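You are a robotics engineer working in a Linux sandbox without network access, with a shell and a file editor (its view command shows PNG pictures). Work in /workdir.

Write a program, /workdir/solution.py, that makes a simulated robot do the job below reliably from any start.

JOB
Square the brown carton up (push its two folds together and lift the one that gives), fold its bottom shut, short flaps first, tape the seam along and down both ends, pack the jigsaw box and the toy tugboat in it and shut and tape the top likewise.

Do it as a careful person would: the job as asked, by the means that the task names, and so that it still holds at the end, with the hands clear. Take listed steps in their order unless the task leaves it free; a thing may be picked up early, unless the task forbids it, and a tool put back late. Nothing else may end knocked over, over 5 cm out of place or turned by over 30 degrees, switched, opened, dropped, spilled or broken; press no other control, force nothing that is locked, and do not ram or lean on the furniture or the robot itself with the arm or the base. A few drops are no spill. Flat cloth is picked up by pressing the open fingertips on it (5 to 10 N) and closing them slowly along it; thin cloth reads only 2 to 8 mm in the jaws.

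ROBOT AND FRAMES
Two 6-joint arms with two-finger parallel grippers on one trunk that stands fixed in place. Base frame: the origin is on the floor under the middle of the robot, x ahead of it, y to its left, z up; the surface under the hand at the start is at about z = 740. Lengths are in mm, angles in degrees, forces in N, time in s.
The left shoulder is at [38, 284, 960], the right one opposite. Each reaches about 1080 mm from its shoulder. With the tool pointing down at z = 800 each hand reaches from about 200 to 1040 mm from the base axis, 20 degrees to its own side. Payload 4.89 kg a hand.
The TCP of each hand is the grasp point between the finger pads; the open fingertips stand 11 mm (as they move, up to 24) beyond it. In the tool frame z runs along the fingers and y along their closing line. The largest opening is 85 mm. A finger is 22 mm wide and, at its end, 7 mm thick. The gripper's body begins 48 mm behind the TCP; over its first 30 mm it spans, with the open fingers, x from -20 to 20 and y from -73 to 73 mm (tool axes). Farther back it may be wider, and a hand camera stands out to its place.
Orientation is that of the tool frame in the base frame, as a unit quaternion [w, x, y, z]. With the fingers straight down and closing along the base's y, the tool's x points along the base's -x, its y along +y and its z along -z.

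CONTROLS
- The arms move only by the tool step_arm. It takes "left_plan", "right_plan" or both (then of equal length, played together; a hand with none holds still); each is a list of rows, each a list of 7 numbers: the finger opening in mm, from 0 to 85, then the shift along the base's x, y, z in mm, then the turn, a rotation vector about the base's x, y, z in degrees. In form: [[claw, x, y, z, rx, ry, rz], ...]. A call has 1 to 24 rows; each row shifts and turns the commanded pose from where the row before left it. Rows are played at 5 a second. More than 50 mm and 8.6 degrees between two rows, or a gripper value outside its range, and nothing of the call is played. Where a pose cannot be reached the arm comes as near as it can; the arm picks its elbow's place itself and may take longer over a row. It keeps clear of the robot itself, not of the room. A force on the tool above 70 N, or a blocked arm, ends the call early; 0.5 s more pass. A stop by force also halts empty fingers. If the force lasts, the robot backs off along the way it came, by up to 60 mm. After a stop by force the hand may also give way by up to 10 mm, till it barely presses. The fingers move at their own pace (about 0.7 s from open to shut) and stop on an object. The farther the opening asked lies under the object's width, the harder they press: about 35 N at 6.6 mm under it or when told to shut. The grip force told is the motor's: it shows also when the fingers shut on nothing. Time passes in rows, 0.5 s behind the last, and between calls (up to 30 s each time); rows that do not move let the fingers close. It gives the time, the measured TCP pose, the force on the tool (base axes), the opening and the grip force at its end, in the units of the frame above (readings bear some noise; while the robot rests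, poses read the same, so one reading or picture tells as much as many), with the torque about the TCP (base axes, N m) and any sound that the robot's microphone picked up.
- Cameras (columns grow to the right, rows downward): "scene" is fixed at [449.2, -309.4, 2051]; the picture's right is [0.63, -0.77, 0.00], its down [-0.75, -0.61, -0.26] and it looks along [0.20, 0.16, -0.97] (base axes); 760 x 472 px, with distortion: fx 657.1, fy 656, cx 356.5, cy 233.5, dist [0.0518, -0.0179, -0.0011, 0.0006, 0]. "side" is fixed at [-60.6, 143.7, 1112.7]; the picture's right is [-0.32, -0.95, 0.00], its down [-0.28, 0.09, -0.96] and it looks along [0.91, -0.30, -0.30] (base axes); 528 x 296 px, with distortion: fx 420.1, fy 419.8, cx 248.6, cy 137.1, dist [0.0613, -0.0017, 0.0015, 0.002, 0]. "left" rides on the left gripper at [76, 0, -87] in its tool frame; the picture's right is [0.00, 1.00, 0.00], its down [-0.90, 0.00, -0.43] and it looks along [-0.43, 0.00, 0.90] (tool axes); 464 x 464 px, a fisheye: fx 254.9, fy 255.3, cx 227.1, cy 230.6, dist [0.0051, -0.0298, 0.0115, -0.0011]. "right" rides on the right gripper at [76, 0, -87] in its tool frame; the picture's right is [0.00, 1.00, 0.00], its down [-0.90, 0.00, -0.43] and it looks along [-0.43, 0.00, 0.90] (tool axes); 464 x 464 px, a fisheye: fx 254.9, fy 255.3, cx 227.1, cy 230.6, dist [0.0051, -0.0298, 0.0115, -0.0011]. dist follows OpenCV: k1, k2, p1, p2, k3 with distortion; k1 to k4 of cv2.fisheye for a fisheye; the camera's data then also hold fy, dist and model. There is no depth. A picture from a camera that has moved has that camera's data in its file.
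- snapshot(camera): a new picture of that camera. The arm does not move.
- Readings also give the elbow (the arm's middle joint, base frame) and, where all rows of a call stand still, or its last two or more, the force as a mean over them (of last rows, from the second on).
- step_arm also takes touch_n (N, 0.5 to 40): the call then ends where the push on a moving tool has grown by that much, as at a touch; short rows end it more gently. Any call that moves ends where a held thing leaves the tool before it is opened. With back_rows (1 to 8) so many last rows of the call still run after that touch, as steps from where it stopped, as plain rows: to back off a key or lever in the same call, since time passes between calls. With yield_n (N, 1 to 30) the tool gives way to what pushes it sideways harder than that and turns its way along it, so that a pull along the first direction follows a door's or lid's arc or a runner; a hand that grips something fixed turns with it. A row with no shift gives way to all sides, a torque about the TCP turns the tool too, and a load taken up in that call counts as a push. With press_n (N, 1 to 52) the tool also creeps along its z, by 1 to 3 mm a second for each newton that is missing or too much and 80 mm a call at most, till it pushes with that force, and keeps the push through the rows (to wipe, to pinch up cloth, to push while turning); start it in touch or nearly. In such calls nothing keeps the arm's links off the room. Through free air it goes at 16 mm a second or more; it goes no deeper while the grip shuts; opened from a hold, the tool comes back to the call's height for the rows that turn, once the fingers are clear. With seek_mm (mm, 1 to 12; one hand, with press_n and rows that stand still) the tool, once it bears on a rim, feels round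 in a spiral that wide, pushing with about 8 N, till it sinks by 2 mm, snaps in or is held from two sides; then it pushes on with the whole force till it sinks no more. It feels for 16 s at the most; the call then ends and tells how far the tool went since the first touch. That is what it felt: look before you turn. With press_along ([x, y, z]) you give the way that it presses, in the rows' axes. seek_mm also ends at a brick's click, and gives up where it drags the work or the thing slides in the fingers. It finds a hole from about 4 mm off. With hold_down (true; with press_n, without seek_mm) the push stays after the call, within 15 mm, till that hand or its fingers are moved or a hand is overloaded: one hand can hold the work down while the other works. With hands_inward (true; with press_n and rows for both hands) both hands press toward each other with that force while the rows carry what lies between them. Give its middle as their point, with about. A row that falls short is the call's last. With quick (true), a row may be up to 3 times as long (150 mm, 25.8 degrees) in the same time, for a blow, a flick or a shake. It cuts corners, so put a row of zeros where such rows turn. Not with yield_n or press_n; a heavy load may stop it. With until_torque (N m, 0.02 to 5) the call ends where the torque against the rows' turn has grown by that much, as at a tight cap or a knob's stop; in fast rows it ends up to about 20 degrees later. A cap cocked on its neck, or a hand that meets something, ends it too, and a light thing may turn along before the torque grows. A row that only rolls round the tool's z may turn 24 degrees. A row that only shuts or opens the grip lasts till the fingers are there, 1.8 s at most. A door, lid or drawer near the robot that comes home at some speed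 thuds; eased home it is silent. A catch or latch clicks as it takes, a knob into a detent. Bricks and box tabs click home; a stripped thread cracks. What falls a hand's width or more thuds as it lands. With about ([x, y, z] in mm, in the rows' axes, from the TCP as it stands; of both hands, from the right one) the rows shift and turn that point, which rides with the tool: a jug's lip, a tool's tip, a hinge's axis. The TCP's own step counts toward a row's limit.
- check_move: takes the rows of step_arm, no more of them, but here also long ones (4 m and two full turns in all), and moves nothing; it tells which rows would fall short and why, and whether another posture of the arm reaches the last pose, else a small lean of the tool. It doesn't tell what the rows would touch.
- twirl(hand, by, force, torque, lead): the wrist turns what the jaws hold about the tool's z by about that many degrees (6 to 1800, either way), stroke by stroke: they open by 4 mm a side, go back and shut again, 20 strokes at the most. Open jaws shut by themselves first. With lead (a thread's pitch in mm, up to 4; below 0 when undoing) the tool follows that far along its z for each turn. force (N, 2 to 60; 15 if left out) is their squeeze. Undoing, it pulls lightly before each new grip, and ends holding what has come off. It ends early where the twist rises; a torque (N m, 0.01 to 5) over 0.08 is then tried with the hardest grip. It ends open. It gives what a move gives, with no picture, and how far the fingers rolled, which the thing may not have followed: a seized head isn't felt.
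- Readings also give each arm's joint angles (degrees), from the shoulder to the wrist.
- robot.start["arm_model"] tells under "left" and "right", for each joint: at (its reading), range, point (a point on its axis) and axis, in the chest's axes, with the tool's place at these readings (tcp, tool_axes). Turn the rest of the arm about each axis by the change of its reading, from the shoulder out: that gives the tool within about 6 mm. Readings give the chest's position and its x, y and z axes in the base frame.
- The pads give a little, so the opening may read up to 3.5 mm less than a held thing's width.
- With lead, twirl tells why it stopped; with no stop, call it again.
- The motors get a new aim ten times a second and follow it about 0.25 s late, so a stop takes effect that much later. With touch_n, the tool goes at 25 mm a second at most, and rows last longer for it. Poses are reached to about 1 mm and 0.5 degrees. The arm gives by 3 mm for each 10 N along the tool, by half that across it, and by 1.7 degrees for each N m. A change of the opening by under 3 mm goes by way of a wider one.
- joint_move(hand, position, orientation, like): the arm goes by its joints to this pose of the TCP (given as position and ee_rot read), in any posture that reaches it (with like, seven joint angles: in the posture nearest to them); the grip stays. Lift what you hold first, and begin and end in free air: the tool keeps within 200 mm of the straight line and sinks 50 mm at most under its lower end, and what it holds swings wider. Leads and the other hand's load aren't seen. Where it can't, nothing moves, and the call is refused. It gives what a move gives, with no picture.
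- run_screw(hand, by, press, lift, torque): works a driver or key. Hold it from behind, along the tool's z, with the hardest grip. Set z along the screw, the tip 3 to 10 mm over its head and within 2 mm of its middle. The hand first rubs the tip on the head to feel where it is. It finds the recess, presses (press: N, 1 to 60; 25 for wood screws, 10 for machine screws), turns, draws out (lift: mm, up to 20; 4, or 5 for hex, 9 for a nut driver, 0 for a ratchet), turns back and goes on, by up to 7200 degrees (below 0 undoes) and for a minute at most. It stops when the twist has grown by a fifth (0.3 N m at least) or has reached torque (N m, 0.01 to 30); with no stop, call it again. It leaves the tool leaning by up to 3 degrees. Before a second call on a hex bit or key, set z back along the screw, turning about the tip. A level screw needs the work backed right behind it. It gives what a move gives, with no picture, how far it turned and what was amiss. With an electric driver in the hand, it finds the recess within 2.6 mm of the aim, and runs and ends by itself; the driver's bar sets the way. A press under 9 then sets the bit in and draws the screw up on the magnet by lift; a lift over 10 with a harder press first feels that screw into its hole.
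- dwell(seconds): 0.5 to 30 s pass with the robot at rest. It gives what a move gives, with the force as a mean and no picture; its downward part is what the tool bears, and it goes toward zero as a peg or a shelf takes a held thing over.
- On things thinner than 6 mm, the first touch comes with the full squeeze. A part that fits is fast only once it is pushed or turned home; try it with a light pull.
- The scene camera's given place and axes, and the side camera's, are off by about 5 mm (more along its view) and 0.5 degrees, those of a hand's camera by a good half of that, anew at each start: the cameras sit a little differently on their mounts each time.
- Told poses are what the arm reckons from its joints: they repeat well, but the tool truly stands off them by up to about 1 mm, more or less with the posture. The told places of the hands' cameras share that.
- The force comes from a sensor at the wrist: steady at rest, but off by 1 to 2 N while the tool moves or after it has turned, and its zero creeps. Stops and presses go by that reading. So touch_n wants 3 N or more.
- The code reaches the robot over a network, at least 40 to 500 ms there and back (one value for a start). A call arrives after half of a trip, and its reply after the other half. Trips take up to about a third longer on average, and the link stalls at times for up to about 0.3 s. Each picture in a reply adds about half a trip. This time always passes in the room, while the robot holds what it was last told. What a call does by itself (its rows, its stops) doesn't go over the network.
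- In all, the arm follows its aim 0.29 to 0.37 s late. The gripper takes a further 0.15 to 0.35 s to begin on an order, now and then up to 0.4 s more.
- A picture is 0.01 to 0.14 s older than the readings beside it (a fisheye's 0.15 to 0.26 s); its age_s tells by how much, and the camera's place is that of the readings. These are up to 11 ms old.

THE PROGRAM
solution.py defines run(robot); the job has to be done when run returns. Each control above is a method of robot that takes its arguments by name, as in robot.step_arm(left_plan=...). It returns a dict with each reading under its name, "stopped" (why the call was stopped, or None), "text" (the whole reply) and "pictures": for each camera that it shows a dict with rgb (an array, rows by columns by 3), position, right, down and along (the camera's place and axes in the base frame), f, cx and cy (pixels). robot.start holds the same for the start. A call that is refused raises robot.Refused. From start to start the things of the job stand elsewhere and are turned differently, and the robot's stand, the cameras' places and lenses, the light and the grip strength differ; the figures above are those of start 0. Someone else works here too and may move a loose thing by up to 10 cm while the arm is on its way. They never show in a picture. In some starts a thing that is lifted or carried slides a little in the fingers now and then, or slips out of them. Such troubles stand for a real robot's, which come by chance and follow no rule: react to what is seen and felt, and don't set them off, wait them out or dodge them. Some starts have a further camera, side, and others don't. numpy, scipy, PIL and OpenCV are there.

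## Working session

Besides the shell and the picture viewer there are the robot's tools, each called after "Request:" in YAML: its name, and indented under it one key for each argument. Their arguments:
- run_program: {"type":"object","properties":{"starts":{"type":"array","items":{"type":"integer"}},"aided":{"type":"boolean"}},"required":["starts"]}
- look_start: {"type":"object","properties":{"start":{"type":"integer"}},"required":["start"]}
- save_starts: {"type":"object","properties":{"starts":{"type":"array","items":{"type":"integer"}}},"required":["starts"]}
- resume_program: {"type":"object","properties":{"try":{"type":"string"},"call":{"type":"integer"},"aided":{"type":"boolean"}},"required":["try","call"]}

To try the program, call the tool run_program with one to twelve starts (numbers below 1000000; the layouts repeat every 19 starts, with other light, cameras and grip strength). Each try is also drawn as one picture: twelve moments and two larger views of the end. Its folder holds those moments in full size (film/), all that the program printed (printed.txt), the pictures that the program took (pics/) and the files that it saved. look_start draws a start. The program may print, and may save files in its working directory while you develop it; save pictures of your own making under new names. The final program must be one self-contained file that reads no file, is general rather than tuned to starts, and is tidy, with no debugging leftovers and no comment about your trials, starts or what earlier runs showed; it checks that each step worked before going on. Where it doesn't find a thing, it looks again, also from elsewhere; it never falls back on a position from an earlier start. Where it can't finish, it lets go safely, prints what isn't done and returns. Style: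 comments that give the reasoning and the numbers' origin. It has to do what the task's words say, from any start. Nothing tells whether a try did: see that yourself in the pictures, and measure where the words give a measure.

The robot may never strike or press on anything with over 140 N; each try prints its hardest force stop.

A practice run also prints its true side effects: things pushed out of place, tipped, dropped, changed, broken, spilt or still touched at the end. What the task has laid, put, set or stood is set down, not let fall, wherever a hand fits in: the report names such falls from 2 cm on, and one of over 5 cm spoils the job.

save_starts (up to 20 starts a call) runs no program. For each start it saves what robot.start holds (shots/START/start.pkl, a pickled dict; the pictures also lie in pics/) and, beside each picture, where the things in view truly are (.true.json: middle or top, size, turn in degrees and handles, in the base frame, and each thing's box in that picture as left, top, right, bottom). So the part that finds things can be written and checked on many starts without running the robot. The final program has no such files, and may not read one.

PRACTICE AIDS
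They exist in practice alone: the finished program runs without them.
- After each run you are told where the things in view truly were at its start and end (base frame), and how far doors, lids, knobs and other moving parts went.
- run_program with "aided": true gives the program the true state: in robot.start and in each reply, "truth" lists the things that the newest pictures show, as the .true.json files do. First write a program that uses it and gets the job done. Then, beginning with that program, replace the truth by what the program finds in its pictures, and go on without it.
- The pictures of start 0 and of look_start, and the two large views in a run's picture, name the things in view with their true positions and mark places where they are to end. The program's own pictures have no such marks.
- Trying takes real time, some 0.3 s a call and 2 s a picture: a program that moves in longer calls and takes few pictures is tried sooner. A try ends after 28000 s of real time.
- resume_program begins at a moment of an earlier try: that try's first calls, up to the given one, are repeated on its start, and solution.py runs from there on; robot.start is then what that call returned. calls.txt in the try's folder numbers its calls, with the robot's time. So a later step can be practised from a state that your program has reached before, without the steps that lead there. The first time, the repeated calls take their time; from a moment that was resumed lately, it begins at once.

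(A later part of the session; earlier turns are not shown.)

```bash
cd /workdir; sed -n 1,300p src/p5_job.py
```

```text
# ---------------------------------------------------------------- the job

TOY_BLOCKS = {'jigsaw box': JIGSAW.parts[0], 'toy tugboat': cuboid(both(54), both(23), (0, 46))}
TOY_LOAD = np.array([(TOY_OFFSET + x, 0, 14, 32) for x in (-42, 0, 42)], float)
# The carton's bottom is shut when it is turned over; its open top flaps are stiff enough to stand on.
CARTON_LOAD = NO_LOAD
GOOD_MATCH = 0.55       # a true outline scores 0.7 to 1, a chance one under 0.4


class Job:
    def __init__(self, robot):
        self.room = Room()
        self.plan = Planner(self.room)
        self.arms = Arms(robot, self.room)
        self.places, self.shapes = {}, {}
        self.scene_error = np.zeros(3)      # what to add to a place found by the scene camera
        self.spot = self.gun_home = None
        self.opening = 0
        self.packed = []

    # ------------------------------------------------------------ finding things

    def note(self, name, place, shape=None):
        """Remember where a thing is, also as an obstacle."""
        self.places[name], self.shapes[name] = place, shape or self.shapes[name]
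        blocks = GUN_BLOCKS if name == 'gun' else [TOY_BLOCKS.get(name, self.shapes[name].parts[0])]
        self.room.put(name, place, *blocks)

    def spotted(self, views, shapes, near=None):
        """The best (sighting, shape) of any of the shapes anywhere in the views, or None."""
        found = []
        for shape in shapes:
            seeds = [seed for view in views for seed in patches(view, shape)] + ([near.at()[:2]] if near else [])
            sighting = search(views, shape, seeds, np.arange(0, shape.period, 12), 70 if shape.colour == 'card' else 45)
            if sighting and sighting.match > GOOD_MATCH and sighting.seen > 0.6:
                found.append((sighting, shape))
        return max(found, key=lambda item: item[0].match, default=None)

    def find(self, name, *shapes):
        """Look for a thing with the scene camera; failing that, with the hands' cameras from several places."""
        shapes = shapes or [self.shapes[name]]
        before = self.places.get(name)
        free = [hand for hand in HANDS if hand not in self.arms.loads and not self.busy(hand)]
        self.arms.park(*free)
        found, shift = self.spotted([self.arms.view('scene')], shapes, before), self.scene_error
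        centre = self.places.get('carton', Place(700, -100, -45))
        for u, v in ((0, 0), (330, 50), (-330, 0)) * (found is None):
            target = centre.at(u, v)
            for hand in sorted(free, key=lambda hand: norm(target - arm_base(hand)[1])):
                if found is None and self.look_at(hand, target, 430):
                    found, shift = self.spotted([self.arms.view(hand)], shapes, before), np.zeros(3)
                    self.arms.park(hand)
        if found is None:
            raise Failed(f"can't find the {name}")
        place, shape = found[0].place, found[1]
        usual = before.yaw if before else -45
        self.note(name, Place(place.x + shift[0], place.y + shift[1], usual + wrap(place.yaw - usual, shape.period)), shape)

    def busy(self, hand):
        return hand == 'left' and getattr(self, 'holding_down', False)

    def look_at(self, hand, target, distance):
        """Put a hand's camera over target; False if the arm can't."""
        toward = unit((arm_base(hand)[1] - target) * [1, 1, 0])
        options = [looking(target, target + distance * (UP * cosd(slant) + toward * sind(slant)), rot(UP, roll) @ toward)
                   for slant in (15, 30, 45) for roll in (0, 70, -70, 130, -130)]
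        other = {OTHER[hand]: self.arms.aims[OTHER[hand]]}
        margin, aim = self.room.best(options, lambda aim: [{hand: aim, **other}], floor=0)
        if aim is not None:
            self.arms.travel({hand: aim})
        return aim is not None

    def check(self, name, hands, shapes=None):
        """Measure a thing anew from where these hands are. False if it isn't near where it was."""
        views, place = [self.arms.view(hand) for hand in hands], self.places[name]
        shapes = shapes or [self.shapes[name]]
        fit = search(views, shapes[len(shapes) // 2], [place.at()[:2]], place.yaw + np.array([-8, 0, 8]), 28)
        fit, shape = max([(refine(views, shape, fit.place, 6), shape) for shape in shapes], key=lambda item: item[0].match)
        if fit.match < GOOD_MATCH or fit.seen < 0.25:
            return False
        self.note(name, fit.place, shape)
        return True

    def approach(self, name, hover, shapes=None):
        """Take the hands to hover(place) over a thing and measure it from there.

        Someone may have moved it meanwhile, so go on until it lies where the hands expect it.
        """
        for _ in range(4):
            place = self.places[name]
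            goals = hover(place)
            self.arms.travel(goals)
            if not self.check(name, goals, shapes):
                self.find(name)
            elif place.distance(self.places[name]) < 30 and abs(place.yaw - self.places[name].yaw) < 8:
                return self.places[name]
        raise Failed(f"can't get a good look at the {name}")

    @staticmethod
    def chosen(choice, what):
        margin, option = choice
        if margin < -4:     # the balls are drawn about this much too big
            raise Failed(f'there is no room to {what}')
        return option

    def survey(self):
        """Find everything. The leaflet comes first: it is the one thing tall enough to be in the arms' way."""
        view = View(self.arms.reading['pictures']['scene'], [self.arms.balls(hand) for hand in HANDS])
        if not self.find_leaflet(view):
            self.arms.nudge({hand: UP * max(0, 1100 - self.arms.aims[hand].p[2]) for hand in HANDS})
        self.arms.park()
        view = self.arms.view('scene')
        if not self.find_leaflet(view):
            raise Failed("can't find the leaflet")
        for name, shape in (('carton', FLAT_CARTON), ('gun', GUN), ('jigsaw box', JIGSAW), ('toy tugboat', TUGBOAT)):
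            found = self.spotted([view], [shape])
            if found:
                self.note(name, found[0].place, shape)
            else:
                self.find(name, shape)
        # The flat carton's outline is the same both ways round; its slots tell which fold is the left.
        carton = self.places['carton']
        carton = carton._replace(yaw=wrap(carton.yaw + 45, 180) - 45)
        self.note('carton', carton)
        self.room.edges = table_edges(view, carton.at())
        if not self.room.edges:
            raise Failed("can't make out the table's edge")
        # A close look at the carton tells by how much the scene camera is off (up to 25 mm).
        if any(self.look_at(hand, carton.at(), 340) and self.check('carton', [hand]) for hand in ('right', 'left')):
            self.scene_error = shift = self.places['carton'].at() - carton.at()
            self.room.edges = [(normal, offset + normal @ shift) for normal, offset in self.room.edges]
            self.find_leaflet(view)
            for name in ('gun', *TOY_GRIPS):
                place = self.places[name]
                self.note(name, Place(place.x + shift[0], place.y + shift[1], place.yaw))

    def find_leaflet(self, view):
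        found = self.spotted([view], [FLAT_CARTON])
        if not found:
            return False
        carton = found[0].place
        # It stands behind the carton and faces it.
        seeds = [(carton.at() + 330 * heading(a))[:2] for a in (-10, 30, 70, 110)]
        fits = [search([view], LEAFLET, [seed], np.arange(-36, 37, 6) + np.degrees(np.arctan2(*(seed - carton.at()[:2])[::-1])) - 90, 140)
                for seed in seeds]
        fit = max(fits, key=lambda fit: fit.match * min(fit.seen, 0.8))
        if fit.match < 0.35:
            return False
        place = Place(fit.place.x + self.scene_error[0], fit.place.y + self.scene_error[1], fit.place.yaw)
        self.room.put('leaflet', place, *LEAFLET_BLOCKS, BEHIND_LEAFLET)
        return True

    # ------------------------------------------------------------ squaring the carton and standing it up

    def slide_carton(self):
        """Slide the flat carton, under two fingertips, to where both hands can get at its folds."""
        def sliding(carton, goal, hand, u, lean, roll):
            def aim(place):
                point = place.at(u, 0, TABLE + 10)
                return {hand: touching(point, leaning(heading(place.yaw + roll), lean), 85, 1)}
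            return [aim(Place(*(np.array(carton) + k * (np.array(goal) - np.array(carton))))) for k in np.linspace(0, 1, 5)]

        def choose(carton):
            def free(place):
                ring = place.points(cuboid(np.linspace(-186, 186, 9), np.linspace(-HALF_TUBE, HALF_TUBE, 7), (5,)))
                return min(self.room.gap(ring, ignore=('carton',)) - 8, self.room.inside(ring) + 60)
            moves = sorted(product(range(-200, 201, 20), range(-100, 101, 20), (0, -10, 10, -20, 20)),
                           key=lambda m: np.hypot(m[0], m[1]) + 3 * abs(m[2]))
            for wanted in (20, 5):
                for move in moves:
                    goal = carton.moved(*move)
                    if (min(free(goal), free(carton.moved(*(np.array(move) / 2)))) > 0
                            and self.plan.squaring(goal.moved(-75)) > wanted):
                        ways = list(product(('right', 'left'), (0, -50, 50), (0, 20, 35), (180, 135, -135, 90, -90)))
                        margin, way = self.room.best(ways, lambda way: sliding(carton, goal, *way), floor=5)
                        if way:
                            return goal, way
            raise Failed("there is no place where both hands reach the carton's folds")

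        goal, way = choose(self.places['carton'])
        hand = way[0]
        self.arms.park(OTHER[hand])
        carton = self.approach('carton', lambda place: shifted(sliding(place, goal, *way)[0], UP * 150))
        steps = sliding(carton, goal, *way)
        self.arms.move(shifted(steps[0], UP * 15))
        if not self.arms.move(shifted(steps[0], UP * -12), touch=4, stride=4):
            raise Failed("didn't feel the carton under the fingers")
        press = UP * (self.arms.aims[hand].p[2] - steps[0][hand].p[2] - 4)     # about 10 N more
        self.arms.move(*[shifted(step, press) for step in steps], stride=12)
        self.arms.nudge({hand: UP * 150}, settle=1)
        self.note('carton', goal)
        if not self.check('carton', [hand]):
            self.find('carton')

    def square(self):
        """Push the two folds together, lift the left one, and bend the creases past square."""
        arms = self.arms
        for _ in range(3):
            if self.plan.squaring(self.places['carton'].moved(-75)) < 0:
                self.slide_carton()
        # The front wall's middle is 75 mm left of the flat carton's.
        front = self.approach('carton', lambda place: beside_folds(place.moved(-75), 14, HOVER)).moved(-75)
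        target = self.plan_standing(front)
        low = beside_folds(front, 14, 0)
        arms.move(shifted(low, UP * 12), stride=30, touch=None)
        # The folds are only 7 mm thick, so each hand finds the table by touch.
        rise = {}
        for hand in HANDS:
            if not arms.nudge({hand: UP * -24}, touch=4, stride=3):
                raise Failed("didn't feel the table beside the carton")
            aim = arms.aims[hand]
            rise[hand] = UP * ((aim.p + aim.R @ [FINGER_HALF_WIDTH, 0, tip_reach(SQUEEZE_GAP)])[2] - TABLE)
        if max(abs(z[2]) for z in rise.values()) > 5:
            raise Failed('a hand came down on something beside the carton')

        def pressing(place, opening, tilt, force=None):
            return {hand: aim.plus(rise[hand]) for hand, aim in on_folds(place, opening, tilt, force).items()}

        def tips():
            poses = {hand: arms.pose(hand) for hand in HANDS}
            return {hand: aim.p + aim.R @ [-FINGER_HALF_WIDTH, 0, tip_reach(SQUEEZE_GAP)] for hand, aim in poses.items()}

        right = pressing(front, 2, 2, 0)['right'].plus(UP * -1)
        arms.move({'right': right.plus(front.u * 12)})
        if not arms.move({'right': right.plus(front.u * -40)}, touch=5, stride=4):
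            raise Failed("the carton isn't between the hands")
        met = tips()
        if abs((met['right'] - met['left']) @ front.u - fold_span(0)) > 12:
            raise Failed("the hands haven't met the carton's folds")
        front = front.moved(((met['left'] + met['right']) / 2 - front.at(75)) @ front.u)
        arms.move(pressing(front, 2, 2), stride=4)
        # The right wall stays on the table until the left fold has given, then the carton rolls onto one edge.
        arms.move(*[pressing(front, a, 2) for a in (4, 6, 9, 12, 15)], stride=5)
        arms.move(*[pressing(front, a, np.interp(a, (15, 50), (2, level_tilt(50)))) for a in range(20, 51, 5)], stride=8)
        diamond = pressing(front, OVERBEND, level_tilt(OVERBEND))
        arms.move(*[pressing(front, a, level_tilt(a)) for a in range(60, 121, 10)], diamond, stride=12)
        # Held like this it is carried, over the toys, to where both hands can get at its open end.
        way = [Place(*(np.array(front) + k * (np.array(target) - np.array(front)))) for k in np.linspace(0, 1, 7)]
        carried = [shifted(pressing(place, 116, level_tilt(116)), UP * 50) for place in way]
        arms.move(*carried, pressing(target, 116, level_tilt(116)), stride=25)
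        arms.move(*[{hand: aim.plus(rise[hand]) for hand, aim in step.items()} for step in landing(target)], stride=12)
        leaving = leaving_folds(target)
        arms.move(*leaving[:-1], stride=12)
        arms.move(leaving[-1])
        self.note('carton', target, lying_tube(LANDED))

    def plan_standing(self, front):
        """Choose where the carton is to stand, and return where it has to lie before that."""
        best = (0, None, None)
        for margin, spot in self.plan.work_spots(self.places['carton'])[:8]:
            landing_margin, target = self.plan.landing_for(spot, front)
            if min(margin, landing_margin) > best[0]:
                best = (min(margin, landing_margin), spot, target)
            if best[0] >= min(15, margin):
                break
        if best[1] is None:
            raise Failed('there is no room on the table to work on the carton')
        self.spot = best[1]
        return best[2]

    def stand_up(self):
        """Pinch the two short bottom flaps and stand the carton on its top flaps."""
        arms = self.arms
        tubes = {angle: lying_tube(angle) for angle in range(50, 101, 10)}

        def grip(front, angle):
            pitch = self.chosen(self.plan.standing(front, angle, self.spot), 'stand the carton up')
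            return pinching(tube_middle(front, angle), rot(UP, front.yaw), angle, pitch, 70), pitch

        front = self.approach('carton', lambda place: shifted(backed(grip(place, LANDED)[0], 70), UP * 40), list(tubes.values()))
        angle = next((a for a, shape in tubes.items() if shape is self.shapes['carton']), LANDED)
        step, pitch = grip(front, angle)
        arms.move(backed(step, 45))
        if arms.move(step, stride=8, touch=6):
            raise Failed('a finger ran into the carton')
        arms.set_gap(0, *HANDS)
        self.expect_gap(BOARD, 2.2, 'the bottom flaps', *HANDS)
        arms.loads = {hand: NO_LOAD for hand in HANDS}
        swing = standing_up(front, angle, self.spot, pitch)
        arms.move(*swing[:-1], stride=25)
        self.expect_gap(BOARD, 2.2, 'the bottom flaps', *HANDS)
        self.set_down(swing[-1], 18, 'carton')
        arms.set_gap(40, *HANDS)
        arms.move(backed({hand: arms.aims[hand] for hand in HANDS}, 70))
        self.note('carton', self.spot, standing_box(BOTTOM_UP, 0, 0))

    def expect_gap(self, width, tolerance, what, *hands):
        for hand in hands:
            if abs(self.arms.pose(hand).gap - width) > tolerance:
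                raise Slipped(f"the {hand} hand isn't holding {what}")

    def set_down(self, above, depth, name):
        """Lower what the hands hold from the step above, by depth at most, until it rests."""
        self.arms.move(above, stride=20)
        if not self.arms.move(shifted(above, UP * -depth), stride=3, touch=3):
            raise Failed(f"didn't feel the {name} touch down")
        for hand in above:
            self.arms.loads.pop(hand, None)
```

```bash
cd /workdir; sed -n 300,600p src/p5_job.py
```

```text
            self.arms.loads.pop(hand, None)

    # ------------------------------------------------------------ folding

    def fold_short_flaps(self, hinge):
        def fold(box):
            return self.chosen(self.plan.flaps(box, hinge, False), 'fold the short flaps')

        spread = (0,) if hinge == BOTTOM_UP else (-30, -20, -10)
        box = self.approach('carton', lambda box: backed(outside_flaps(box, hinge, fold(box)), 65),
                            [standing_box(hinge, long, 0) for long in spread])
        way = fold(box)
        self.arms.move(outside_flaps(box, hinge, way), stride=25)
        arc = [on_flaps(box, hinge, way, angle) for angle in np.linspace(0, OVERFOLD, 12)]
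        if self.arms.move(*arc, stride=12, touch=25):
            raise Failed("the short flaps don't go down")
        self.arms.wait(25)
        self.arms.move(*arc[:5:-1], shifted(arc[6], UP * 100), stride=25)
        self.note('carton', box, standing_box(hinge, spread[len(spread) // 2], 90))

    def fold_long_flaps(self, hinge):
        def fold(box):
            return self.chosen(self.plan.flaps(box, hinge, True), 'fold the long flaps')

        spread = (0,) if hinge == BOTTOM_UP else (-30, -20, -10)
        box = self.approach('carton', lambda box: backed(outside_flaps(box, hinge, fold(box)), 65),
                            [standing_box(hinge, long, 90) for long in spread])
        way = fold(box)
        self.arms.move(outside_flaps(box, hinge, way), stride=25)
        arc = [on_flaps(box, hinge, way, angle) for angle in (-15, 0, 15, 30, 45, 60, 75, 86)]
        if self.arms.move(*arc, stride=12, touch=22):
            raise Failed('the long flaps jam on the short ones')
        self.arms.move(shifted(on_flaps(box, hinge, way, 90), UP * -4), stride=4)
        self.arms.wait(20)
        self.arms.move(*arc[:3:-1], backed(arc[4], 50), stride=20)
        self.note('carton', box, standing_box(hinge, 50, 90))

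    # ------------------------------------------------------------ taping

    def take_gun(self):
        arms = self.arms
        gun = self.approach('gun', lambda place: {'right': on_gun(place).opened(85).back(90).plus(UP * 40)})
        self.gun_home = self.gun_home or gun
        grip = on_gun(gun)
        arms.move({'right': grip.back(55)})
        if arms.move({'right': grip}, stride=8, touch=5):
            raise Failed('a finger ran into the tape gun')
        arms.set_gap(0, 'right')
        self.expect_gap(22, 3.5, "the gun's handle", 'right')
        arms.loads['right'] = GUN_LOAD
        self.room.remove('gun')
        arms.nudge({'right': UP * 90}, stride=20)

    def put_gun_back(self):
        arms, grip = self.arms, on_gun(self.gun_home).opened(0)
        arms.travel({'right': grip.plus(UP * 90)})
        self.set_down({'right': grip.plus(UP * 12)}, 22, 'tape gun')
        self.note('gun', self.gun_home)
        arms.set_gap(GUN_GRIP.gap, 'right')
        arms.move({'right': arms.aims['right'].back(70)}, {'right': arms.aims['right'].back(90).plus(UP * 40)})

    def hold_down(self, aim, force):
        """Press the left hand down with this force on the shut flaps, where aim has it just touching."""
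        arms = self.arms
        zero = arms.tare()['left']
        arms.move({'left': aim.plus(UP * 12)}, stride=15)
        depth = force * 0.5     # arm and fingers together give by 0.5 to 0.6 mm for each newton
        for _ in range(3):
            arms.move({'left': aim.plus(UP * -depth)}, stride=5, settle=2)
            missing = force - (arms.force('left') - zero)[2]
            if abs(missing) < 0.2 * force:
                break
            depth += np.clip(missing * 0.55, -6, 6)
        self.holding_down = True
        if abs(missing) > 0.5 * force or abs(depth - 0.57 * force) > 8:
            raise Failed("the flaps don't lie flat under the hand")

    def tape(self, hinge):
        """Hold the long flaps shut with the left hand and draw the gun along the seam with the right."""
        arms = self.arms
        arms.park('right')
        box = self.approach('carton', lambda box: {'left': across_seam(box, hinge).plus(UP * HOVER)},
                            [standing_box(hinge, long, 90) for long in (35, 50, 70)])
        swing = self.chosen(self.plan.taping(box, hinge), 'tape the seam')
        self.hold_down(across_seam(box, hinge), 23)
        self.note('carton', box, standing_box(hinge))
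        self.take_gun()
        arms.travel({'right': rolling(box, hinge, END + 18, 35, 8)})
        arms.move({'right': rolling(box, hinge, END + 18, -TAIL, 5)}, stride=25)
        roller = Roller(arms, box, hinge)
        roller.up_far_end()
        roller.along_top(HAND_OVER)
        # The tape holds the flaps shut now, so the left hand can get out of the gun's way.
        side = beside_seam(box, hinge, swing)
        lifted = across_seam(box, hinge).plus(UP * 25)
        arms.move({'left': lifted}, stride=10)
        arms.move({'left': lifted.plus(box.v * 130)})
        arms.travel({'left': side.plus(UP * 30)}, ignore=('carton',), settle=0)
        self.hold_down(side, 14)
        roller.along_top(-LONG_FLAP_HALF)
        roller.down_near_end()
        arms.move({'right': rolling(box, hinge, -END - 45, 40, 30), 'left': side.plus(UP * 60)}, stride=25)
        self.holding_down = False
        self.put_gun_back()

    # ------------------------------------------------------------ turning over

    def turn_over(self):
        """Tip the carton twice by a quarter turn, clamped between the hands' fingertips."""
        box = self.places['carton']
        clamp = self.chosen(self.plan.turning_over(box), 'turn the carton over')
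        start, side, end, _ = tipping_heights(clamp)
        axis = np.array([0, 1.0, 0]) if clamp.long else np.array([1.0, 0, 0])
        corners = (standing_box(BOTTOM_UP).parts[0] - UP * HALF_TUBE) @ rot(axis * clamp.left_side, clamp.last - clamp.first).T
        self.tip(clamp, start, side, Shape([corners + UP * (side - TABLE)], 'card', 360))
        self.tip(clamp, side, end, standing_box(UPRIGHT, 0, 0))

    def tip(self, clamp, start, end, shape):
        arms, high = self.arms, tipping_heights(clamp)[3]
        box = self.approach('carton', lambda box: clamping(box, box.at(z=start + 130), clamp, clamp.first, 35))

        def held(z, pitch, extra):
            return clamping(box, box.at(z=z), clamp, pitch, extra)

        arms.move(held(start, clamp.first, 35), stride=30)
        arms.move(held(start, clamp.first, 9), stride=12)
        zero, extra = arms.tare(), -10 * GIVE
        across = unit(arms.aims['left'].p - arms.aims['right'].p)
        for _ in range(3):
            arms.move(held(start, clamp.first, extra), stride=3, settle=2)
            force = (arms.force('left') - zero['left'] - arms.force('right') + zero['right']) @ across / 2
            if 8 < force < 15:
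                break
            extra -= np.clip((11 - force) * GIVE, -3, 3)
        else:
            raise Failed("the carton isn't between the hands")
        arms.move(held(high, clamp.first, extra), stride=15)
        arms.move(*[held(high, pitch, extra) for pitch in np.linspace(clamp.first, clamp.last, 16)[1:]])
        self.set_down(held(end + 9, clamp.last, extra), 18, 'carton')
        arms.move(held(end + 2, clamp.last, 8), stride=5)
        arms.move(held(end + 2, clamp.last, 35), held(end + 150, clamp.last, 45))
        self.note('carton', box, shape)

    # ------------------------------------------------------------ packing

    def spread_flaps(self):
        """Bend the long top flaps outward: upright, they leave no room for a hand with its camera."""
        def inside(box):
            way = self.chosen(self.plan.flaps(box, UPRIGHT, True), 'spread the flaps')
            upright = on_flaps(box, UPRIGHT, way, 0, outward=True)
            return way, {hand: aim.plus(unit((box.at() - aim.p) * [1, 1, 0]) * 26) for hand, aim in upright.items()}

        box = self.approach('carton', lambda box: shifted(inside(box)[1], UP * 110))
        way, start = inside(box)
        self.arms.move(shifted(start, UP * 45))
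        if self.arms.move(start, stride=12, touch=8):
            raise Failed('a finger came down on a flap')
        arc = [on_flaps(box, UPRIGHT, way, angle, outward=True) for angle in (-10, -25, -40, -55, -68, -78)]
        self.arms.move(*arc, stride=10)
        self.arms.move(*arc[-2::-1], start, shifted(start, UP * 70), stride=20)
        self.note('carton', box, standing_box(UPRIGHT, -20, 0))

    def pack(self, name):
        arms, width = self.arms, TOY_GRIPS[name][2]
        side = 1 if name == 'jigsaw box' else -1

        def reaching(place, hand, flip):
            grip = on_toy(name, place, flip).opened(width + 26)
            return [{hand: grip.plus(UP * HOVER)}, {hand: grip}]

        def lowering(box, hand, flip):
            inside = in_box(name, box, side, flip)
            return [{hand: inside.plus(UP * 205)}, {hand: inside}]

        hand, flip = self.chosen(self.room.best(product(HANDS, (1, -1)), lambda way: reaching(self.places[name], *way),
                                                ignore=(name,)), f'pick up the {name}')
        arms.park(OTHER[hand])
        place = self.approach(name, lambda place: reaching(place, hand, flip)[0])
        grip = reaching(place, hand, flip)[1]
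        arms.move(shifted(grip, UP * 40))
        if arms.move(grip, stride=8, touch=4):
            raise Failed(f'a finger came down on the {name}')
        arms.set_gap(0, hand)
        self.expect_gap(width - 1, 4, f'the {name}', hand)
        arms.loads[hand] = TOY_LOAD
        self.room.remove(name)
        arms.nudge({hand: UP * 70}, stride=25)
        flip = self.chosen(self.room.best((1, -1), lambda flip: lowering(self.places['carton'], hand, flip)), f'pack the {name}')
        box = self.approach('carton', lambda box: lowering(box, hand, flip)[0],
                            [standing_box(UPRIGHT, long, 0) for long in (-30, -20, -10)])
        over, inside = lowering(box, hand, flip)
        self.expect_gap(width - 1, 4, f'the {name}', hand)
        arms.move(over)
        if arms.move(shifted(inside, UP * 14), stride=10, touch=7):
            raise Failed(f"the {name} doesn't go into the carton")
        self.set_down(shifted(inside, UP * 14), 28, name)
        arms.set_gap(width + 12, hand)
        arms.move({hand: over[hand].opened(width + 12)}, stride=25, settle=1)
        self.packed.append(name)
        arms.view(hand)

    def steps(self):
        return [('find the things', self.survey),
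                ('square the carton up', self.square),
                ('stand it bottom up', self.stand_up),
                ('fold the short bottom flaps', lambda: self.fold_short_flaps(BOTTOM_UP)),
                ('fold the long bottom flaps', lambda: self.fold_long_flaps(BOTTOM_UP)),
                ('tape the bottom', lambda: self.tape(BOTTOM_UP)),
                ('turn the carton over', self.turn_over),
                ('spread its top flaps', self.spread_flaps),
                ('pack the jigsaw box', lambda: self.pack('jigsaw box')),
                ('pack the toy tugboat', lambda: self.pack('toy tugboat')),
                ('fold the short top flaps', lambda: self.fold_short_flaps(UPRIGHT)),
                ('fold the long top flaps', lambda: self.fold_long_flaps(UPRIGHT)),
                ('tape the top', lambda: self.tape(UPRIGHT)),
                ('take the hands away', self.arms.park)]


class Roller:
    """One pass of the gun's roller: up the far end, along the seam, down the near end.

    Tape sticks where the roller presses with 3 N or more, and parts when the roller goes more than
    30 mm without pressing. Over 9 N sideways twists the gun in the fingers. The roller's true place
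    is known only to a few mm, so each surface is found by feel and the force is trimmed on the way.
    """
    WALL_FORCE, TOP_FORCE = 5.5, 7.5
    GIVE_ALONG, GIVE_ACROSS = 0.6, 1.9      # mm for each newton, along and across the gun

    def __init__(self, arms, box, hinge):
        self.arms, self.box, self.hinge = arms, box, hinge
        self.zero = arms.tare()['right']
        self.error = np.zeros(2)    # along the seam and upward: where the surfaces are felt to be
        self.u = END

    def give(self, push, pitch):
        """How far the roller is pushed away by a force (along the seam, upward)."""
        along = np.array([sind(pitch), -cosd(pitch)])
        return self.GIVE_ACROSS * push + (self.GIVE_ALONG - self.GIVE_ACROSS) * along * (along @ push)

    def go(self, *stops, stride=5.0):
        """Each stop is (u, height, pitch, force on the roller along the seam, the same upward)."""
        steps = []
        for u, height, pitch, *push in stops:
            u, height = np.array([u, height]) + self.error - self.give(np.array(push, float), pitch)
            steps.append({'right': rolling(self.box, self.hinge, u, height, pitch)})
        self.arms.move(*steps, stride=stride, settle=2)
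        felt = self.arms.force('right') - self.zero
        return np.array([felt @ self.box.u, felt[2]])

    def press(self, *stops, tries=2, stride=5.0):
        """Go through the stops, then trim until the last one's force is met. False if it isn't."""
        pitch, push = stops[-1][2], np.array(stops[-1][3:], float)
        normal = unit(push)
        for _ in range(tries):
            missing = norm(push) - self.go(*stops, stride=stride) @ normal
            self.error -= normal * np.clip(missing * (self.give(normal, pitch) @ normal), -5, 5) * (abs(missing) > 0.7)
            if abs(missing) < 1.6:
                return True
            stops = stops[-1:]
        return False

    def up_far_end(self):
        wall, top = self.WALL_FORCE, self.TOP_FORCE
        if not self.press((END, -TAIL, 5, wall / 2, 0), tries=5, stride=3):
            raise Failed("the roller doesn't meet the carton's end")
        self.press((END, -TAIL, 5, wall, 0))
        self.press((END, -20, 7, wall, 0))
        # The long flaps' ends make a small step: take it lightly, with the gun trailing.
        self.go((END, -4, 10, wall, 0), (END - 2, 4, 14, 3.5, 1.5), (END - 7, 11, 21, 1.5, 1),
                (HALF_LONG, ROLLER_RADIUS + 2, 28, 0, 0), (102, ROLLER_RADIUS + 2, 30, 0, 0), stride=3)
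        self.u = 102
        if not self.press((self.u, ROLLER_RADIUS, 30, 0, top), tries=5, stride=2):
            raise Failed("the roller doesn't meet the flaps")

    def along_top(self, end):
        for self.u in np.linspace(self.u, end, int((self.u - end) / 45) + 2)[1:]:
            if not self.press((self.u, ROLLER_RADIUS, 30 if self.u > -90 else 35, 0, self.TOP_FORCE), tries=4):
                raise Failed('the roller has lost the seam')

    def down_near_end(self):
        wall = self.WALL_FORCE
        self.go((-HALF_LONG - 2, 9, 38, 0, 4), (-END + 5, 4, 42, -1.2, 1.6), (-END, -3, 45, -1, 0), stride=3)
        if not self.press((-END, -8, 45, -wall, 0), tries=4, stride=3):
            raise Failed("the roller doesn't meet the carton's near end")
        self.press((-END, -28, 48, -wall, 0))
        self.press((-END, -TAIL - 3, 48, -wall, 0))
        # Drawn away from the wall, the tape parts at the blade.
        self.go((-END - 2, -TAIL - 3, 48, 0, 0), (-END - 45, -TAIL - 3, 41, 0, 0))


def run(robot):
    job = Job(robot)
    for name, step in job.steps():
        step()
```

```bash
cd /workdir/dev; cat hook.py mk.py build.py l.sh lay.py why.py t.py
```

```text
# ======== development hook: logging, checkpoints, watchdog
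import os as _os, pickle as _pk, time as _time, threading as _th, traceback as _tb, base64 as _b64
_LOG=open('log.txt','a'); _T0=_time.time()
def log(*a): print(*a,file=_LOG,flush=True)
def _r(v,n=0): return str(np.round(np.asarray(v,float),n).astype(int if n==0 else float).tolist()).replace(' ','')
class _Spy:
    def __init__(s,robot,n): s._r=robot; s.n=n; s.start=robot.start; s.Refused=robot.Refused; s.T={}; s.t=0; s._see(robot.start); s.pics=0
    def _see(s,r):
        s.t=r.get('t',s.t)
        if r.get('truth'): s.T={**s.T,**{o['name']:o for o in r['truth']}}; s.now={o['name']:o for o in r['truth']}
    def __getattr__(s,k):
        def f(**kw):
            s.n+=1; r=getattr(s._r,k)(**kw); s._see(r)
            odd=[l for l in r['text'].split('\n') if l and not l.startswith(('stops so far','left_','right_','chest','t:','truth','left joints allow','right joints allow')) and 'as much as was asked' not in l]
            if k=='snapshot':
                s.pics+=1; _pk.dump((r['pictures'][kw['camera']],_JOB.arms.reading and {q:v for q,v in _JOB.arms.reading.items() if q not in('pictures','truth')},dict(s.T)),open(f'v{s.n:03d}_{kw["camera"]}.pkl','wb'))
            elif odd and odd!=['heard: rip'] and not(kw.get('touch_n') and len(odd)==1 and 'touch' in odd[0] and _os.environ.get('x','1')=='0'): log(f'   !{s.n}',' | '.join(odd).replace('; the commanded pose is now the measured one','')[:150])
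            return r
        return f
def _state(T):
    s=''; c=T.get('brown carton')
    if c: s+=f"C{_r(c['centre'])} y{c['yaw']:.0f} t{c['tilt']:.0f} "
    for n in sorted(T):
        if 'now' in T[n] and 'carton' in n and abs(T[n]['now'])>1.5:
            w=n.split()[2:]
            if w[1]=='wall':
                if w[0]=='left': s+=f"W={T[n]['now']:.0f} "
            else: s+=('K' if w[0]=='back' else w[0][0].upper())+w[1][0]+f"={T[n]['now']:.0f} "
    return s
def _true(T,name,shape):
    o=T.get({'carton':'brown carton','gun':'red tape gun'}.get(name,name))
    if not o: return None
    P=Place(*o['centre'][:2],o['yaw'])
    if name!='carton': return P
    if shape is FLAT_CARTON: return P.moved(75)
    if o['tilt']<45: return P
    k=T.get('brown carton back wall'); l=T.get('brown carton left wall')
    if not k: return None
    d=(np.array(k['centre'])-o['centre']); return Place(*(np.array(o['centre'])+d/2)[:2],np.degrees(np.arctan2(d[1],d[0]))-90)
def _wrap(cls,name,after):
    f=getattr(cls,name)
    def g(self,*a,**k):
        r=f(self,*a,**k); after(self,r,*a,**k); return r
    setattr(cls,name,g)
_fit=[None]
_refine0=refine
def refine(*a,**k):
    r=_refine0(*a,**k)
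    if _fit[0] is None or r.match>_fit[0].match: _fit[0]=r
    return r
def _after_check(job,ok,name,*a,**k):
    p=job.places[name]; t=_true(_SPY.T,name,job.shapes[name]); f=_fit[0]; _fit[0]=None
    log(f'  check#{_SPY.n} {name} {ok} m{f.match:.2f} s{f.seen:.2f}',_r(p),'' if t is None else 'err'+_r([p.x-t.x,p.y-t.y,wrap(p.yaw-t.yaw,180)],1),_state(_SPY.T) if name=='carton' else '')
_wrap(Job,'check',_after_check)
_wrap(Job,'find',lambda job,r,name,*a: log(f'  find#{_SPY.n}',name,_r(job.places[name])))
_wrap(Job,'plan_standing',lambda job,r,*a: log('  spot',_r(job.spot),'landing',_r(r)))
_RL=[]
_wrap(Roller,'go',lambda s,r,*a,**k: _RL.append(f'{a[-1][0]:.0f},{a[-1][1]:.0f}:{r[0]:.1f},{r[1]:.1f}'+('' if not s.error.any() else f'e{s.error[0]:.0f},{s.error[1]:.0f}')))
def run(robot):
    global _JOB,_SPY
    t=_th.Timer(WATCHDOG,lambda:_os._exit(3)); t.daemon=True; t.start()
    _SPY=spy=_Spy(robot,0); _JOB=job=Job(spy); first=0
    if RESUME:
        d=_pk.loads(_b64.b64decode(RESUME)); first=d['step']; spy.n=d['n']; spy.T={**d['T'],**spy.T}
        job.room.blocks,job.room.edges=d['room']
        for k,v in d['job'].items(): setattr(job,k,_unpack(v))
        job.arms.aims={h:Aim(*v) for h,v in d['aims'].items()}; job.arms.told=dict(job.arms.aims)
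        if job.shapes['carton'].parts[0].shape==FLAT_CARTON.parts[0].shape and np.allclose(job.shapes['carton'].parts[0],FLAT_CARTON.parts[0]): job.shapes['carton']=FLAT_CARTON
    def checkpoint(k,name):
        if _RL: log('  roller',' '.join(_RL)); _RL.clear()
        log(f'== {k} {name} call {spy.n} t={spy.t:.0f} real={_time.time()-_T0:.0f}',_state(spy.T))
        _pk.dump(dict(step=k,n=spy.n,T=spy.T,room=(job.room.blocks,job.room.edges),aims={h:tuple(v) for h,v in job.arms.aims.items()},
            job={k:_pack(v) for k,v in vars(job).items() if k not in('room','plan','arms')}),open(f'ck{k}.pkl','wb'))
    steps=job.steps()
    def wrapped(k,name,f):
        def g():
            checkpoint(k,name)
            try: return f()
            except Exception as e:
                if _RL: log('  roller',' '.join(_RL)); _RL.clear()
                fr=[x for x in _tb.extract_tb(e.__traceback__) if x.name not in('g','<lambda>')]
                log(f'  FAIL#{spy.n}',repr(e),' < '.join(f'{x.name}:{x.lineno}' for x in fr[::-1][:5]),_state(spy.T)); raise
        return g
    job.steps=lambda:[(n,wrapped(k,n,f)) for k,(n,f) in enumerate(steps)][first:LAST]
    try:
        if hasattr(job,'work'): job.work()
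        else:
            for n,f in job.steps(): f()
    except Exception as e: log('ABORT',repr(e)); job.arms.view('scene')
    checkpoint(99,'end')
def _pack(v):
    if isinstance(v,tuple) and hasattr(v,'_fields'): return ('@',type(v).__name__,tuple(_pack(x) for x in v))
    if isinstance(v,dict): return {k:_pack(x) for k,x in v.items()}
    return v
def _unpack(v):
    if isinstance(v,tuple) and len(v)==3 and isinstance(v[0],str) and v[0]=='@': return globals()[v[1]](*[_unpack(x) for x in v[2]])
    if isinstance(v,dict): return {k:_unpack(x) for k,x in v.items()}
    return v
#!/usr/bin/env python3
"mk.py [last=N] [run step] : dev build of solution.py; with run+step resumes from that checkpoint"
import sys,glob,base64,pickle,os
a=sys.argv[1:]; last=None; wd=2400
for x in list(a):
    if x.startswith('last='): last=int(x[5:]); a.remove(x)
    if x.startswith('wd='): wd=int(x[3:]); a.remove(x)
res=None
if a:
    run=glob.glob(f'/workdir/runs/{int(a[0]):03d}_*')[0]; b=open(f'{run}/ck{a[1]}.pkl','rb').read(); res=base64.b64encode(b).decode(); print('resume',os.path.basename(run),'call',pickle.loads(b)['n'])
open('/workdir/dev/cfg.py','w').write(f'WATCHDOG={wd}\nLAST={last}\nRESUME={res!r}\n')
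os.system('/workdir/dev/build.py cfg.py hook.py')
#!/usr/bin/env python3
"build.py [devfile] : src/p*.py -> dev/sol.py (importable) and ../solution.py"
import glob,sys
s=''.join(open(f).read() for f in sorted(glob.glob('/workdir/src/p[0-9]*.py')))
open('/workdir/dev/sol.py','w').write(s)
if len(sys.argv)>1:
    if sys.argv[1]!='final':
        for f in sys.argv[1:]: s+='\n'+open('/workdir/dev/'+f).read()
    compile(s,'solution.py','exec'); open('/workdir/solution.py','w').write(s)
#!/bin/bash
r=$(ls -d /workdir/runs/* | tail -1); [ -n "$1" ] && r=$(ls -d /workdir/runs/$(printf %03d $1)_*); cat $r/log.txt; tail -1 $r/calls.txt
from tv import *
import pickle,os
def layouts():
    if os.path.exists('lay.pkl'): return pickle.load(open('lay.pkl','rb'))
    out=[]
    for i in range(19):
        S=cam.start(i); T=cam.truth(i); V=View(S['pictures']['scene'],arms(S)); d={n:tplace(T,n) for n in('brown carton','jigsaw box','toy tugboat','red tape gun')}
        C=d['brown carton']; f=search([V],FLAT_CARTON,[C.at()[:2]],[C.yaw],20).place; e=C.at()-f.at()
        L=search([V],LEAFLET,[C.at(0,0)[:2]+330*heading(a)[:2] for a in(C.yaw+60,C.yaw+120)],C.yaw+np.arange(-48,49,6),140).place
        d['leaflet']=Place(L.x+e[0],L.y+e[1],{8:-93,16:-3}.get(i,-48))
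        if d['red tape gun'] is None:
            g=search([V],GUN,patches(V,GUN),np.arange(0,360,12),45).place; d['red tape gun']=Place(g.x+e[0],g.y+e[1],g.yaw)
        if i==13: d['red tape gun']=Place(1040,-330,35)
        if i==15: d['red tape gun']=Place(960,-320,55)
        out.append({k:tuple(v) for k,v in d.items()})
    pickle.dump(out,open('lay.pkl','wb')); return out
def room_of(i):
    d={k:Place(*v) for k,v in layouts()[i].items()}; r=Room()
    r.put('jigsaw box',d['jigsaw box'],*JIGSAW.parts); r.put('toy tugboat',d['toy tugboat'],cuboid(both(54),both(23),(0,46))); r.put('gun',d['red tape gun'],*GUN_BLOCKS); r.put('leaflet',d['leaflet'],*LEAFLET_BLOCKS)
    n=d['leaflet'].v; r.edges=[(n,d['leaflet'].at()@n-468),(d['leaflet'].u,d['leaflet'].at()@d['leaflet'].u-480)]
    return r,d
if __name__=='__main__':
    import sys
    for i in map(int,sys.argv[1:]):
        r,d=room_of(i); P=Planner(r); C=d['brown carton']; t0=time.time(); sq=P.squaring(C.moved(-75)); g=on_gun(d['red tape gun'])
        gm=r.margin([{'right':g.back(80)},{'right':g},{'right':g.plus(UP*200)}],ignore=('gun',)); r.remove('gun'); res=[]
        r.put('gun',d['red tape gun'],*GUN_BLOCKS)
        for dx,dy,yaw in product(range(-210,151,30),range(-180,211,30),range(-50,21,10)):
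            b=Place(C.x+dx,C.y+dy,yaw); m=P.spot_margin(b,0)
            if m>0: res.append((round(m),round(b.x),round(b.y),yaw))
        res.sort(reverse=True); print(i,'sq %.0f gun %.0f'%(sq,gm),len(res),res[:4],'yaws',sorted({x[3] for x in res}),'%.0fs'%(time.time()-t0),flush=True)
from lay import *
def explain(r,steps,ignore=('carton',),loads={}):
    arms={}
    for k,s in enumerate(steps):
        t=f'  {k}'
        for h,a in s.items():
            q=inverse(h,a)
            if q is None: t+=f' {h} UNREACH {np.round(a.p)}'; continue
            A=arms[h]=balls(h,q,a.gap,loads.get(h,NO_LOAD)); lo=A[LOWER]; hi=A[7:FIRST_FINGER]
            t+=f' {h[0]} q{np.round(q).astype(int).tolist()} j{joint_room(q):.0f} tab{(hi[:,2]-hi[:,3]).min()-740:.0f} obs{r.gap(lo[:,:3],lo[:,3],ignore):.0f} self{apart(A[OUTER],A[UPPER]):.0f}'
        if len(arms)==2: t+=' aa%.0f'%apart(arms['left'],arms['right'])
        print(t)
class Ex(Room):
    def margin(s,steps,ignore=('carton',),loads=None,floor=-1e3):
        if s.v>0: s.v-=1; explain(s,steps,ignore,loads or {})
        return Room.margin(s,steps,ignore,loads,floor)
def ex(i):
    r,d=room_of(i); e=Ex(); e.blocks=r.blocks; e.edges=r.edges; e.v=0; return e,d,Planner(e)
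from lay import *
import sys
class R: pass
for i in map(int,sys.argv[1:]):
    r,d=room_of(i); rb=R(); rb.start=S=cam.start(i); job=Job(rb); job.room.blocks=r.blocks; job.room.edges=r.edges; job.places['carton']=C=d['brown carton']; t0=time.time()
    try: t=job.plan_standing(C.moved(-75)); s=f'spot {np.round(job.spot)} m{job.plan.spot_margin(job.spot,0):.0f} land {np.round(t)} {job.plan.standing(t,75,job.spot)} moved {t.distance(C.moved(-75)):.0f}'
    except Failed as e: s=str(e)
    t1=time.time(); V=View(S['pictures']['scene'],arms(S)); lf=d['leaflet']; ok=job.find_leaflet(V)
    print(i,s,'%.0fs'%(t1-t0),ok,np.round(job.room.blocks['leaflet'][0][0][:2]-lf.at(0,97.5)[:2]),[(int(np.degrees(np.arctan2(n[1],n[0]))),int(o-n@lf.at())) for n,o in table_edges(V,C.at())],'%.0fs'%(time.time()-t1),flush=True)
```

```bash
cd /workdir; ls runs | tail -5; grep -h -i "touch\|short\|reach" runs/0[23]*/log.txt | cut -c1-220 | sed 's/[0-9]\+/N/g' | sort | uniq -c | sort -rn | head -20; nproc; free -g | head -2; cat dev/v.py; cat dev/tv.py | head -30
```

```text
031_start2
032_start2
033_start2
034_start2
035_start2
     15    !! left hand out of reach, approached as far as the arm can: row N (row N: the arm would meet the other arm; short by N.N mm and N.N degrees)
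      3 {'stopped': None, 'text': 'every row is in reach', 'every row is in reach': '', 'pictures': {}}
      3    !! right hand short: row N (row N: the arm would meet the robot's body; short by N.N mm and N.N degrees)
      1 touch roller [N.N, -N.N, -N.N] F [N.N, N.N, N.N] L [-N, N, N] C[N,-N,N] yN tN Kb=N Kt=N W=N Fb=N Lb=N Rb=N 
      1    !! right hand short: row N (row N: joint N at its end (N is at the shoulder); short by N.N mm and N.N degrees)
2
               total        used        free      shared  buff/cache   available
Mem:               3           0           3           0           0           3
#!/usr/bin/env python3
"usage: v.py [run] specs... ; spec = camera[:index or slice][@x0,y0,x1,y1]; writes pics/a.png"
import sys,glob,os,cv2,numpy as np
a=sys.argv[1:]; runs=sorted(glob.glob('/workdir/runs/*')); run=runs[-1]; H=330; W=1400
if a and a[0].isdigit(): run=glob.glob(f'/workdir/runs/{int(a[0]):03d}_*')[0]; a=a[1:]
L=[]
for s in a:
    if s.startswith('H='): H=int(s[2:]); continue
    crop=None
    if '@' in s: s,c=s.split('@'); crop=list(map(int,c.split(',')))
    cam,_,ix=s.partition(':')
    fs=sorted(glob.glob(f'{run}/film/*')) if cam=='film' else (sorted(glob.glob(f'{run}/{cam[1:]}*.png')) if cam[0]=='/' else [f for f in sorted(glob.glob(f'{run}/pics/*_{cam}.png')) if '/000_' not in f])
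    if ix: fs=eval(f'fs[{ix}]') if ':' in ix else [fs[int(i)] for i in ix.split(',')]
    for f in fs:
        im=cv2.imread(f)
        if crop: im=im[crop[1]:crop[3],crop[0]:crop[2]]
        k=H/im.shape[0]; im=cv2.resize(im,(int(im.shape[1]*k),H),interpolation=cv2.INTER_CUBIC if k>1 else cv2.INTER_AREA)
        if cam in('left','right') and im.mean()<90: im=(255*(im/255.)**.75).astype(np.uint8)
        cv2.putText(im,os.path.basename(f)[:-4],(3,14),0,.45,(0,255,255),1); L.append(im)
rows=[[]]
for im in L:
    if rows[-1] and sum(i.shape[1] for i in rows[-1])+im.shape[1]>W: rows.append([])
    rows[-1].append(im)
if L:
    R=[np.hstack([cv2.copyMakeBorder(i,0,max(j.shape[0] for j in r)-i.shape[0],0,0,0) for i in r]) for r in rows]; w=max(r.shape[1] for r in R)
    cv2.imwrite('/workdir/pics/a.png',np.vstack([cv2.copyMakeBorder(r,0,0,0,w-r.shape[1],0) for r in R]))
print(run)
from sol import *
import cam,time
def arms(S): return [balls(h,np.delete(np.array(S[h+'_joint angles']),2),S[h+'_finger_gap']) for h in HANDS]
def draw(im,view,shape,place,col=(255,0,255)):
    P,_=outline(shape,place,view.eye)
    for x,y in view.project(place.points(P)): cv2.circle(im,(int(x*8),int(y*8)),4,col,-1,shift=3)
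def tplace(T,n):
    o=T.get(n)
    if not o: return None
    P=Place(*o['centre'][:2],o['yaw'])
    return P.moved(75) if n=='brown carton' else P.moved(0,-96.5) if n=='leaflet' else P
if __name__=='__main__':
  L=[]
  for i in range(19):
    t0=time.time(); S=cam.start(i); T=cam.truth(i); V=View(S['pictures']['scene'],arms(S)); im=S['pictures']['scene']['rgb'].copy(); im[~V.known]//=2; s=f'{i}'
    for n,sh in(('brown carton',FLAT_CARTON),('jigsaw box',JIGSAW),('toy tugboat',TUGBOAT),('red tape gun',GUN),('leaflet',LEAFLET)):
        if n=='leaflet': f=search([V],sh,[C.at(0,0)[:2]+330*heading(a)[:2] for a in(C.yaw+60,C.yaw+120)],C.yaw+np.arange(-48,49,6),140)
        else:
            seeds=patches(V,sh); f=search([V],sh,seeds,np.arange(0,sh.period,12),45 if n!='brown carton' else 70)
        if f is None: s+=f' |{n[:3]} none'; continue
        if n=='brown carton': C=f.place._replace(yaw=wrap(f.place.yaw+50,180)-50)
        t=tplace(T,n); draw(im,V,sh,f.place); s+=f' |{n[:3]} {f.match:.2f},{f.seen:.1f} '
        s+=('%.0f,%.0f,%.0f'%(f.place.x-t.x,f.place.y-t.y,wrap(f.place.yaw-t.yaw,sh.period))) if t else '(%.0f,%.0f,%.0f)'%(f.place.x,f.place.y,wrap(f.place.yaw))
    E=table_edges(V,C.at())
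    for n,o in E:
        P=np.array([n*o+cross(UP,n)*k+UP*740 for k in range(-1500,1500,15)])
        for x,y in V.project(P): cv2.circle(im,(int(x),int(y)),1,(0,255,0),-1)
    print(s,[(int(np.degrees(np.arctan2(n[1],n[0]))),int(o)) for n,o in E],'%.1fs'%(time.time()-t0)); L.append(cv2.resize(im,(456,283),interpolation=cv2.INTER_AREA))
  cam.save('/workdir/pics/a.png',cam.grid([L[k] for k in(0,5,8,12,13,16)],3))
```

View /workdir/start0/pics/000_scene.png

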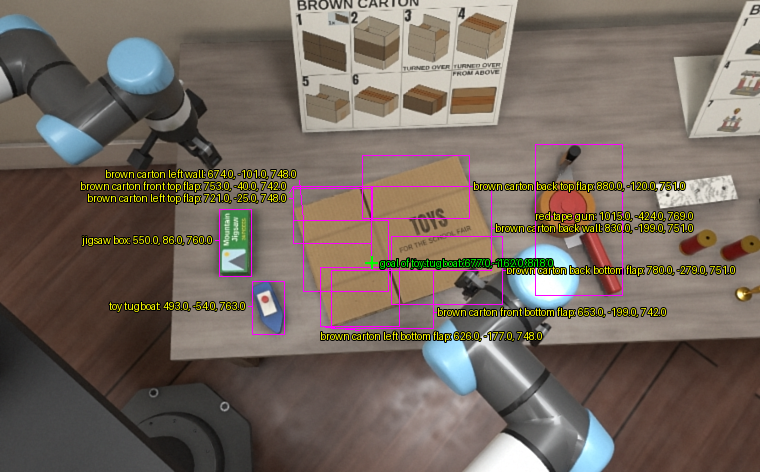

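```bash
cd /workdir; grep -h -o -i "stopped[^|]*" runs/0*/log.txt runs/0*/printed.txt runs/0*/calls.txt 2>/dev/null | cut -c1-200 | sed 's/[0-9]\+/N/g' | sort | uniq -c | sort -rn | head -20; head -5 runs/030_start2/calls.txt | cut -c1-300; grep -n "stopped" dev/lib0.py
```

```text
      7 stopped in row N (left hand): the held thing left the tool
      6 stopped in row N (right hand): the held thing left the tool; the commanded pose is now the measured one
      3 stopped': None, 'text': 'every row is in reach', 'every row is in reach': '', 'pictures': {}}
      3 stopped in row N (left hand): the held thing left the tool; the commanded pose is now the measured one
      3 stopped in row N (left hand): the force on the tool passed its limit at N N (the readings are from after the stop)
      2 stopped', 'text', 't', 'left_position', 'left_ee_rot', 'left_wrist_force', 'left_wrist_torque', 'left_finger_gap', 'left_grasp_force', 'left_joint angles', 'left_elbow', 'right_position', 'right_ee_ro
      2 stopped', 'text', 't', "left joints allow a turn about the tool's z of", 'truth', 'pictures']
      2 stopped in row N (right hand): the held thing left the tool
      2 stopped in row N (right hand): the force on the tool changed by as much as was asked; the commanded pose now lies on the row's line, as far along as the tool got
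      2 stopped in row N (right hand): the force on the tool changed by as muc
      2 stopped in row N (left hand): the force on the tool changed by as much as was asked; the commanded pose now lies on the row's line, as far along as the tool got
      1 stopped': None, 'text': 'right hand would fall short: row N (row N: joint N at its end (N is at the shoulder); short by N.N mm and N.N degrees; no clear posture reaches the last pose from here)', 'r
      1 stopped', 'text', 'taken', 'truth', 'pictures'])
      1 stopped', 'text', 't', 'truth', 'pictures']
      1 stopped', 'text', 't', "left joints allow a turn about the tool's z of", "right joints allow a turn about the tool's z of", 'truth', 'pictures']
      1 stopped in row N (right hand): the force on the tool passed its limit 
      1 stopped in row N (left hand): the force on the tool changed by as much as was asked; the commanded pose now lies on the row's line, as far along as the tool got ["left joints allow a turn about the to
      1 stopped in row N (left hand): the force on the tool changed by as much
1 5.6 s step_arm
2 10.2 s step_arm
3 12.5 s step_arm
4 14.2 s step_arm
5 16.0 s step_arm
23:        print(tag,'t',L.get('t'),'stop',L.get('stopped'))
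50:            if s.last['stopped'] and 'held thing left' in s.last['text'] and retry>0:
52:                m=re.search(r'stopped in row (\d+)',s.last['text']); k=i+(int(m.group(1))-1 if m else 0)
56:            if s.last['stopped'] or 'short' in s.last['text']:
57:                for h in (s.cmd if s.last['stopped'] else rows): s.cmd[h]=s.pose(h)
119:    log(tag,*[f"{h[0].upper()}{r0(L[h+'_position'])} F{r0(L[h+'_wrist_force'])}".replace(', ',',') for h in hands],state(L),'STOP' if L['stopped'] else '')
```

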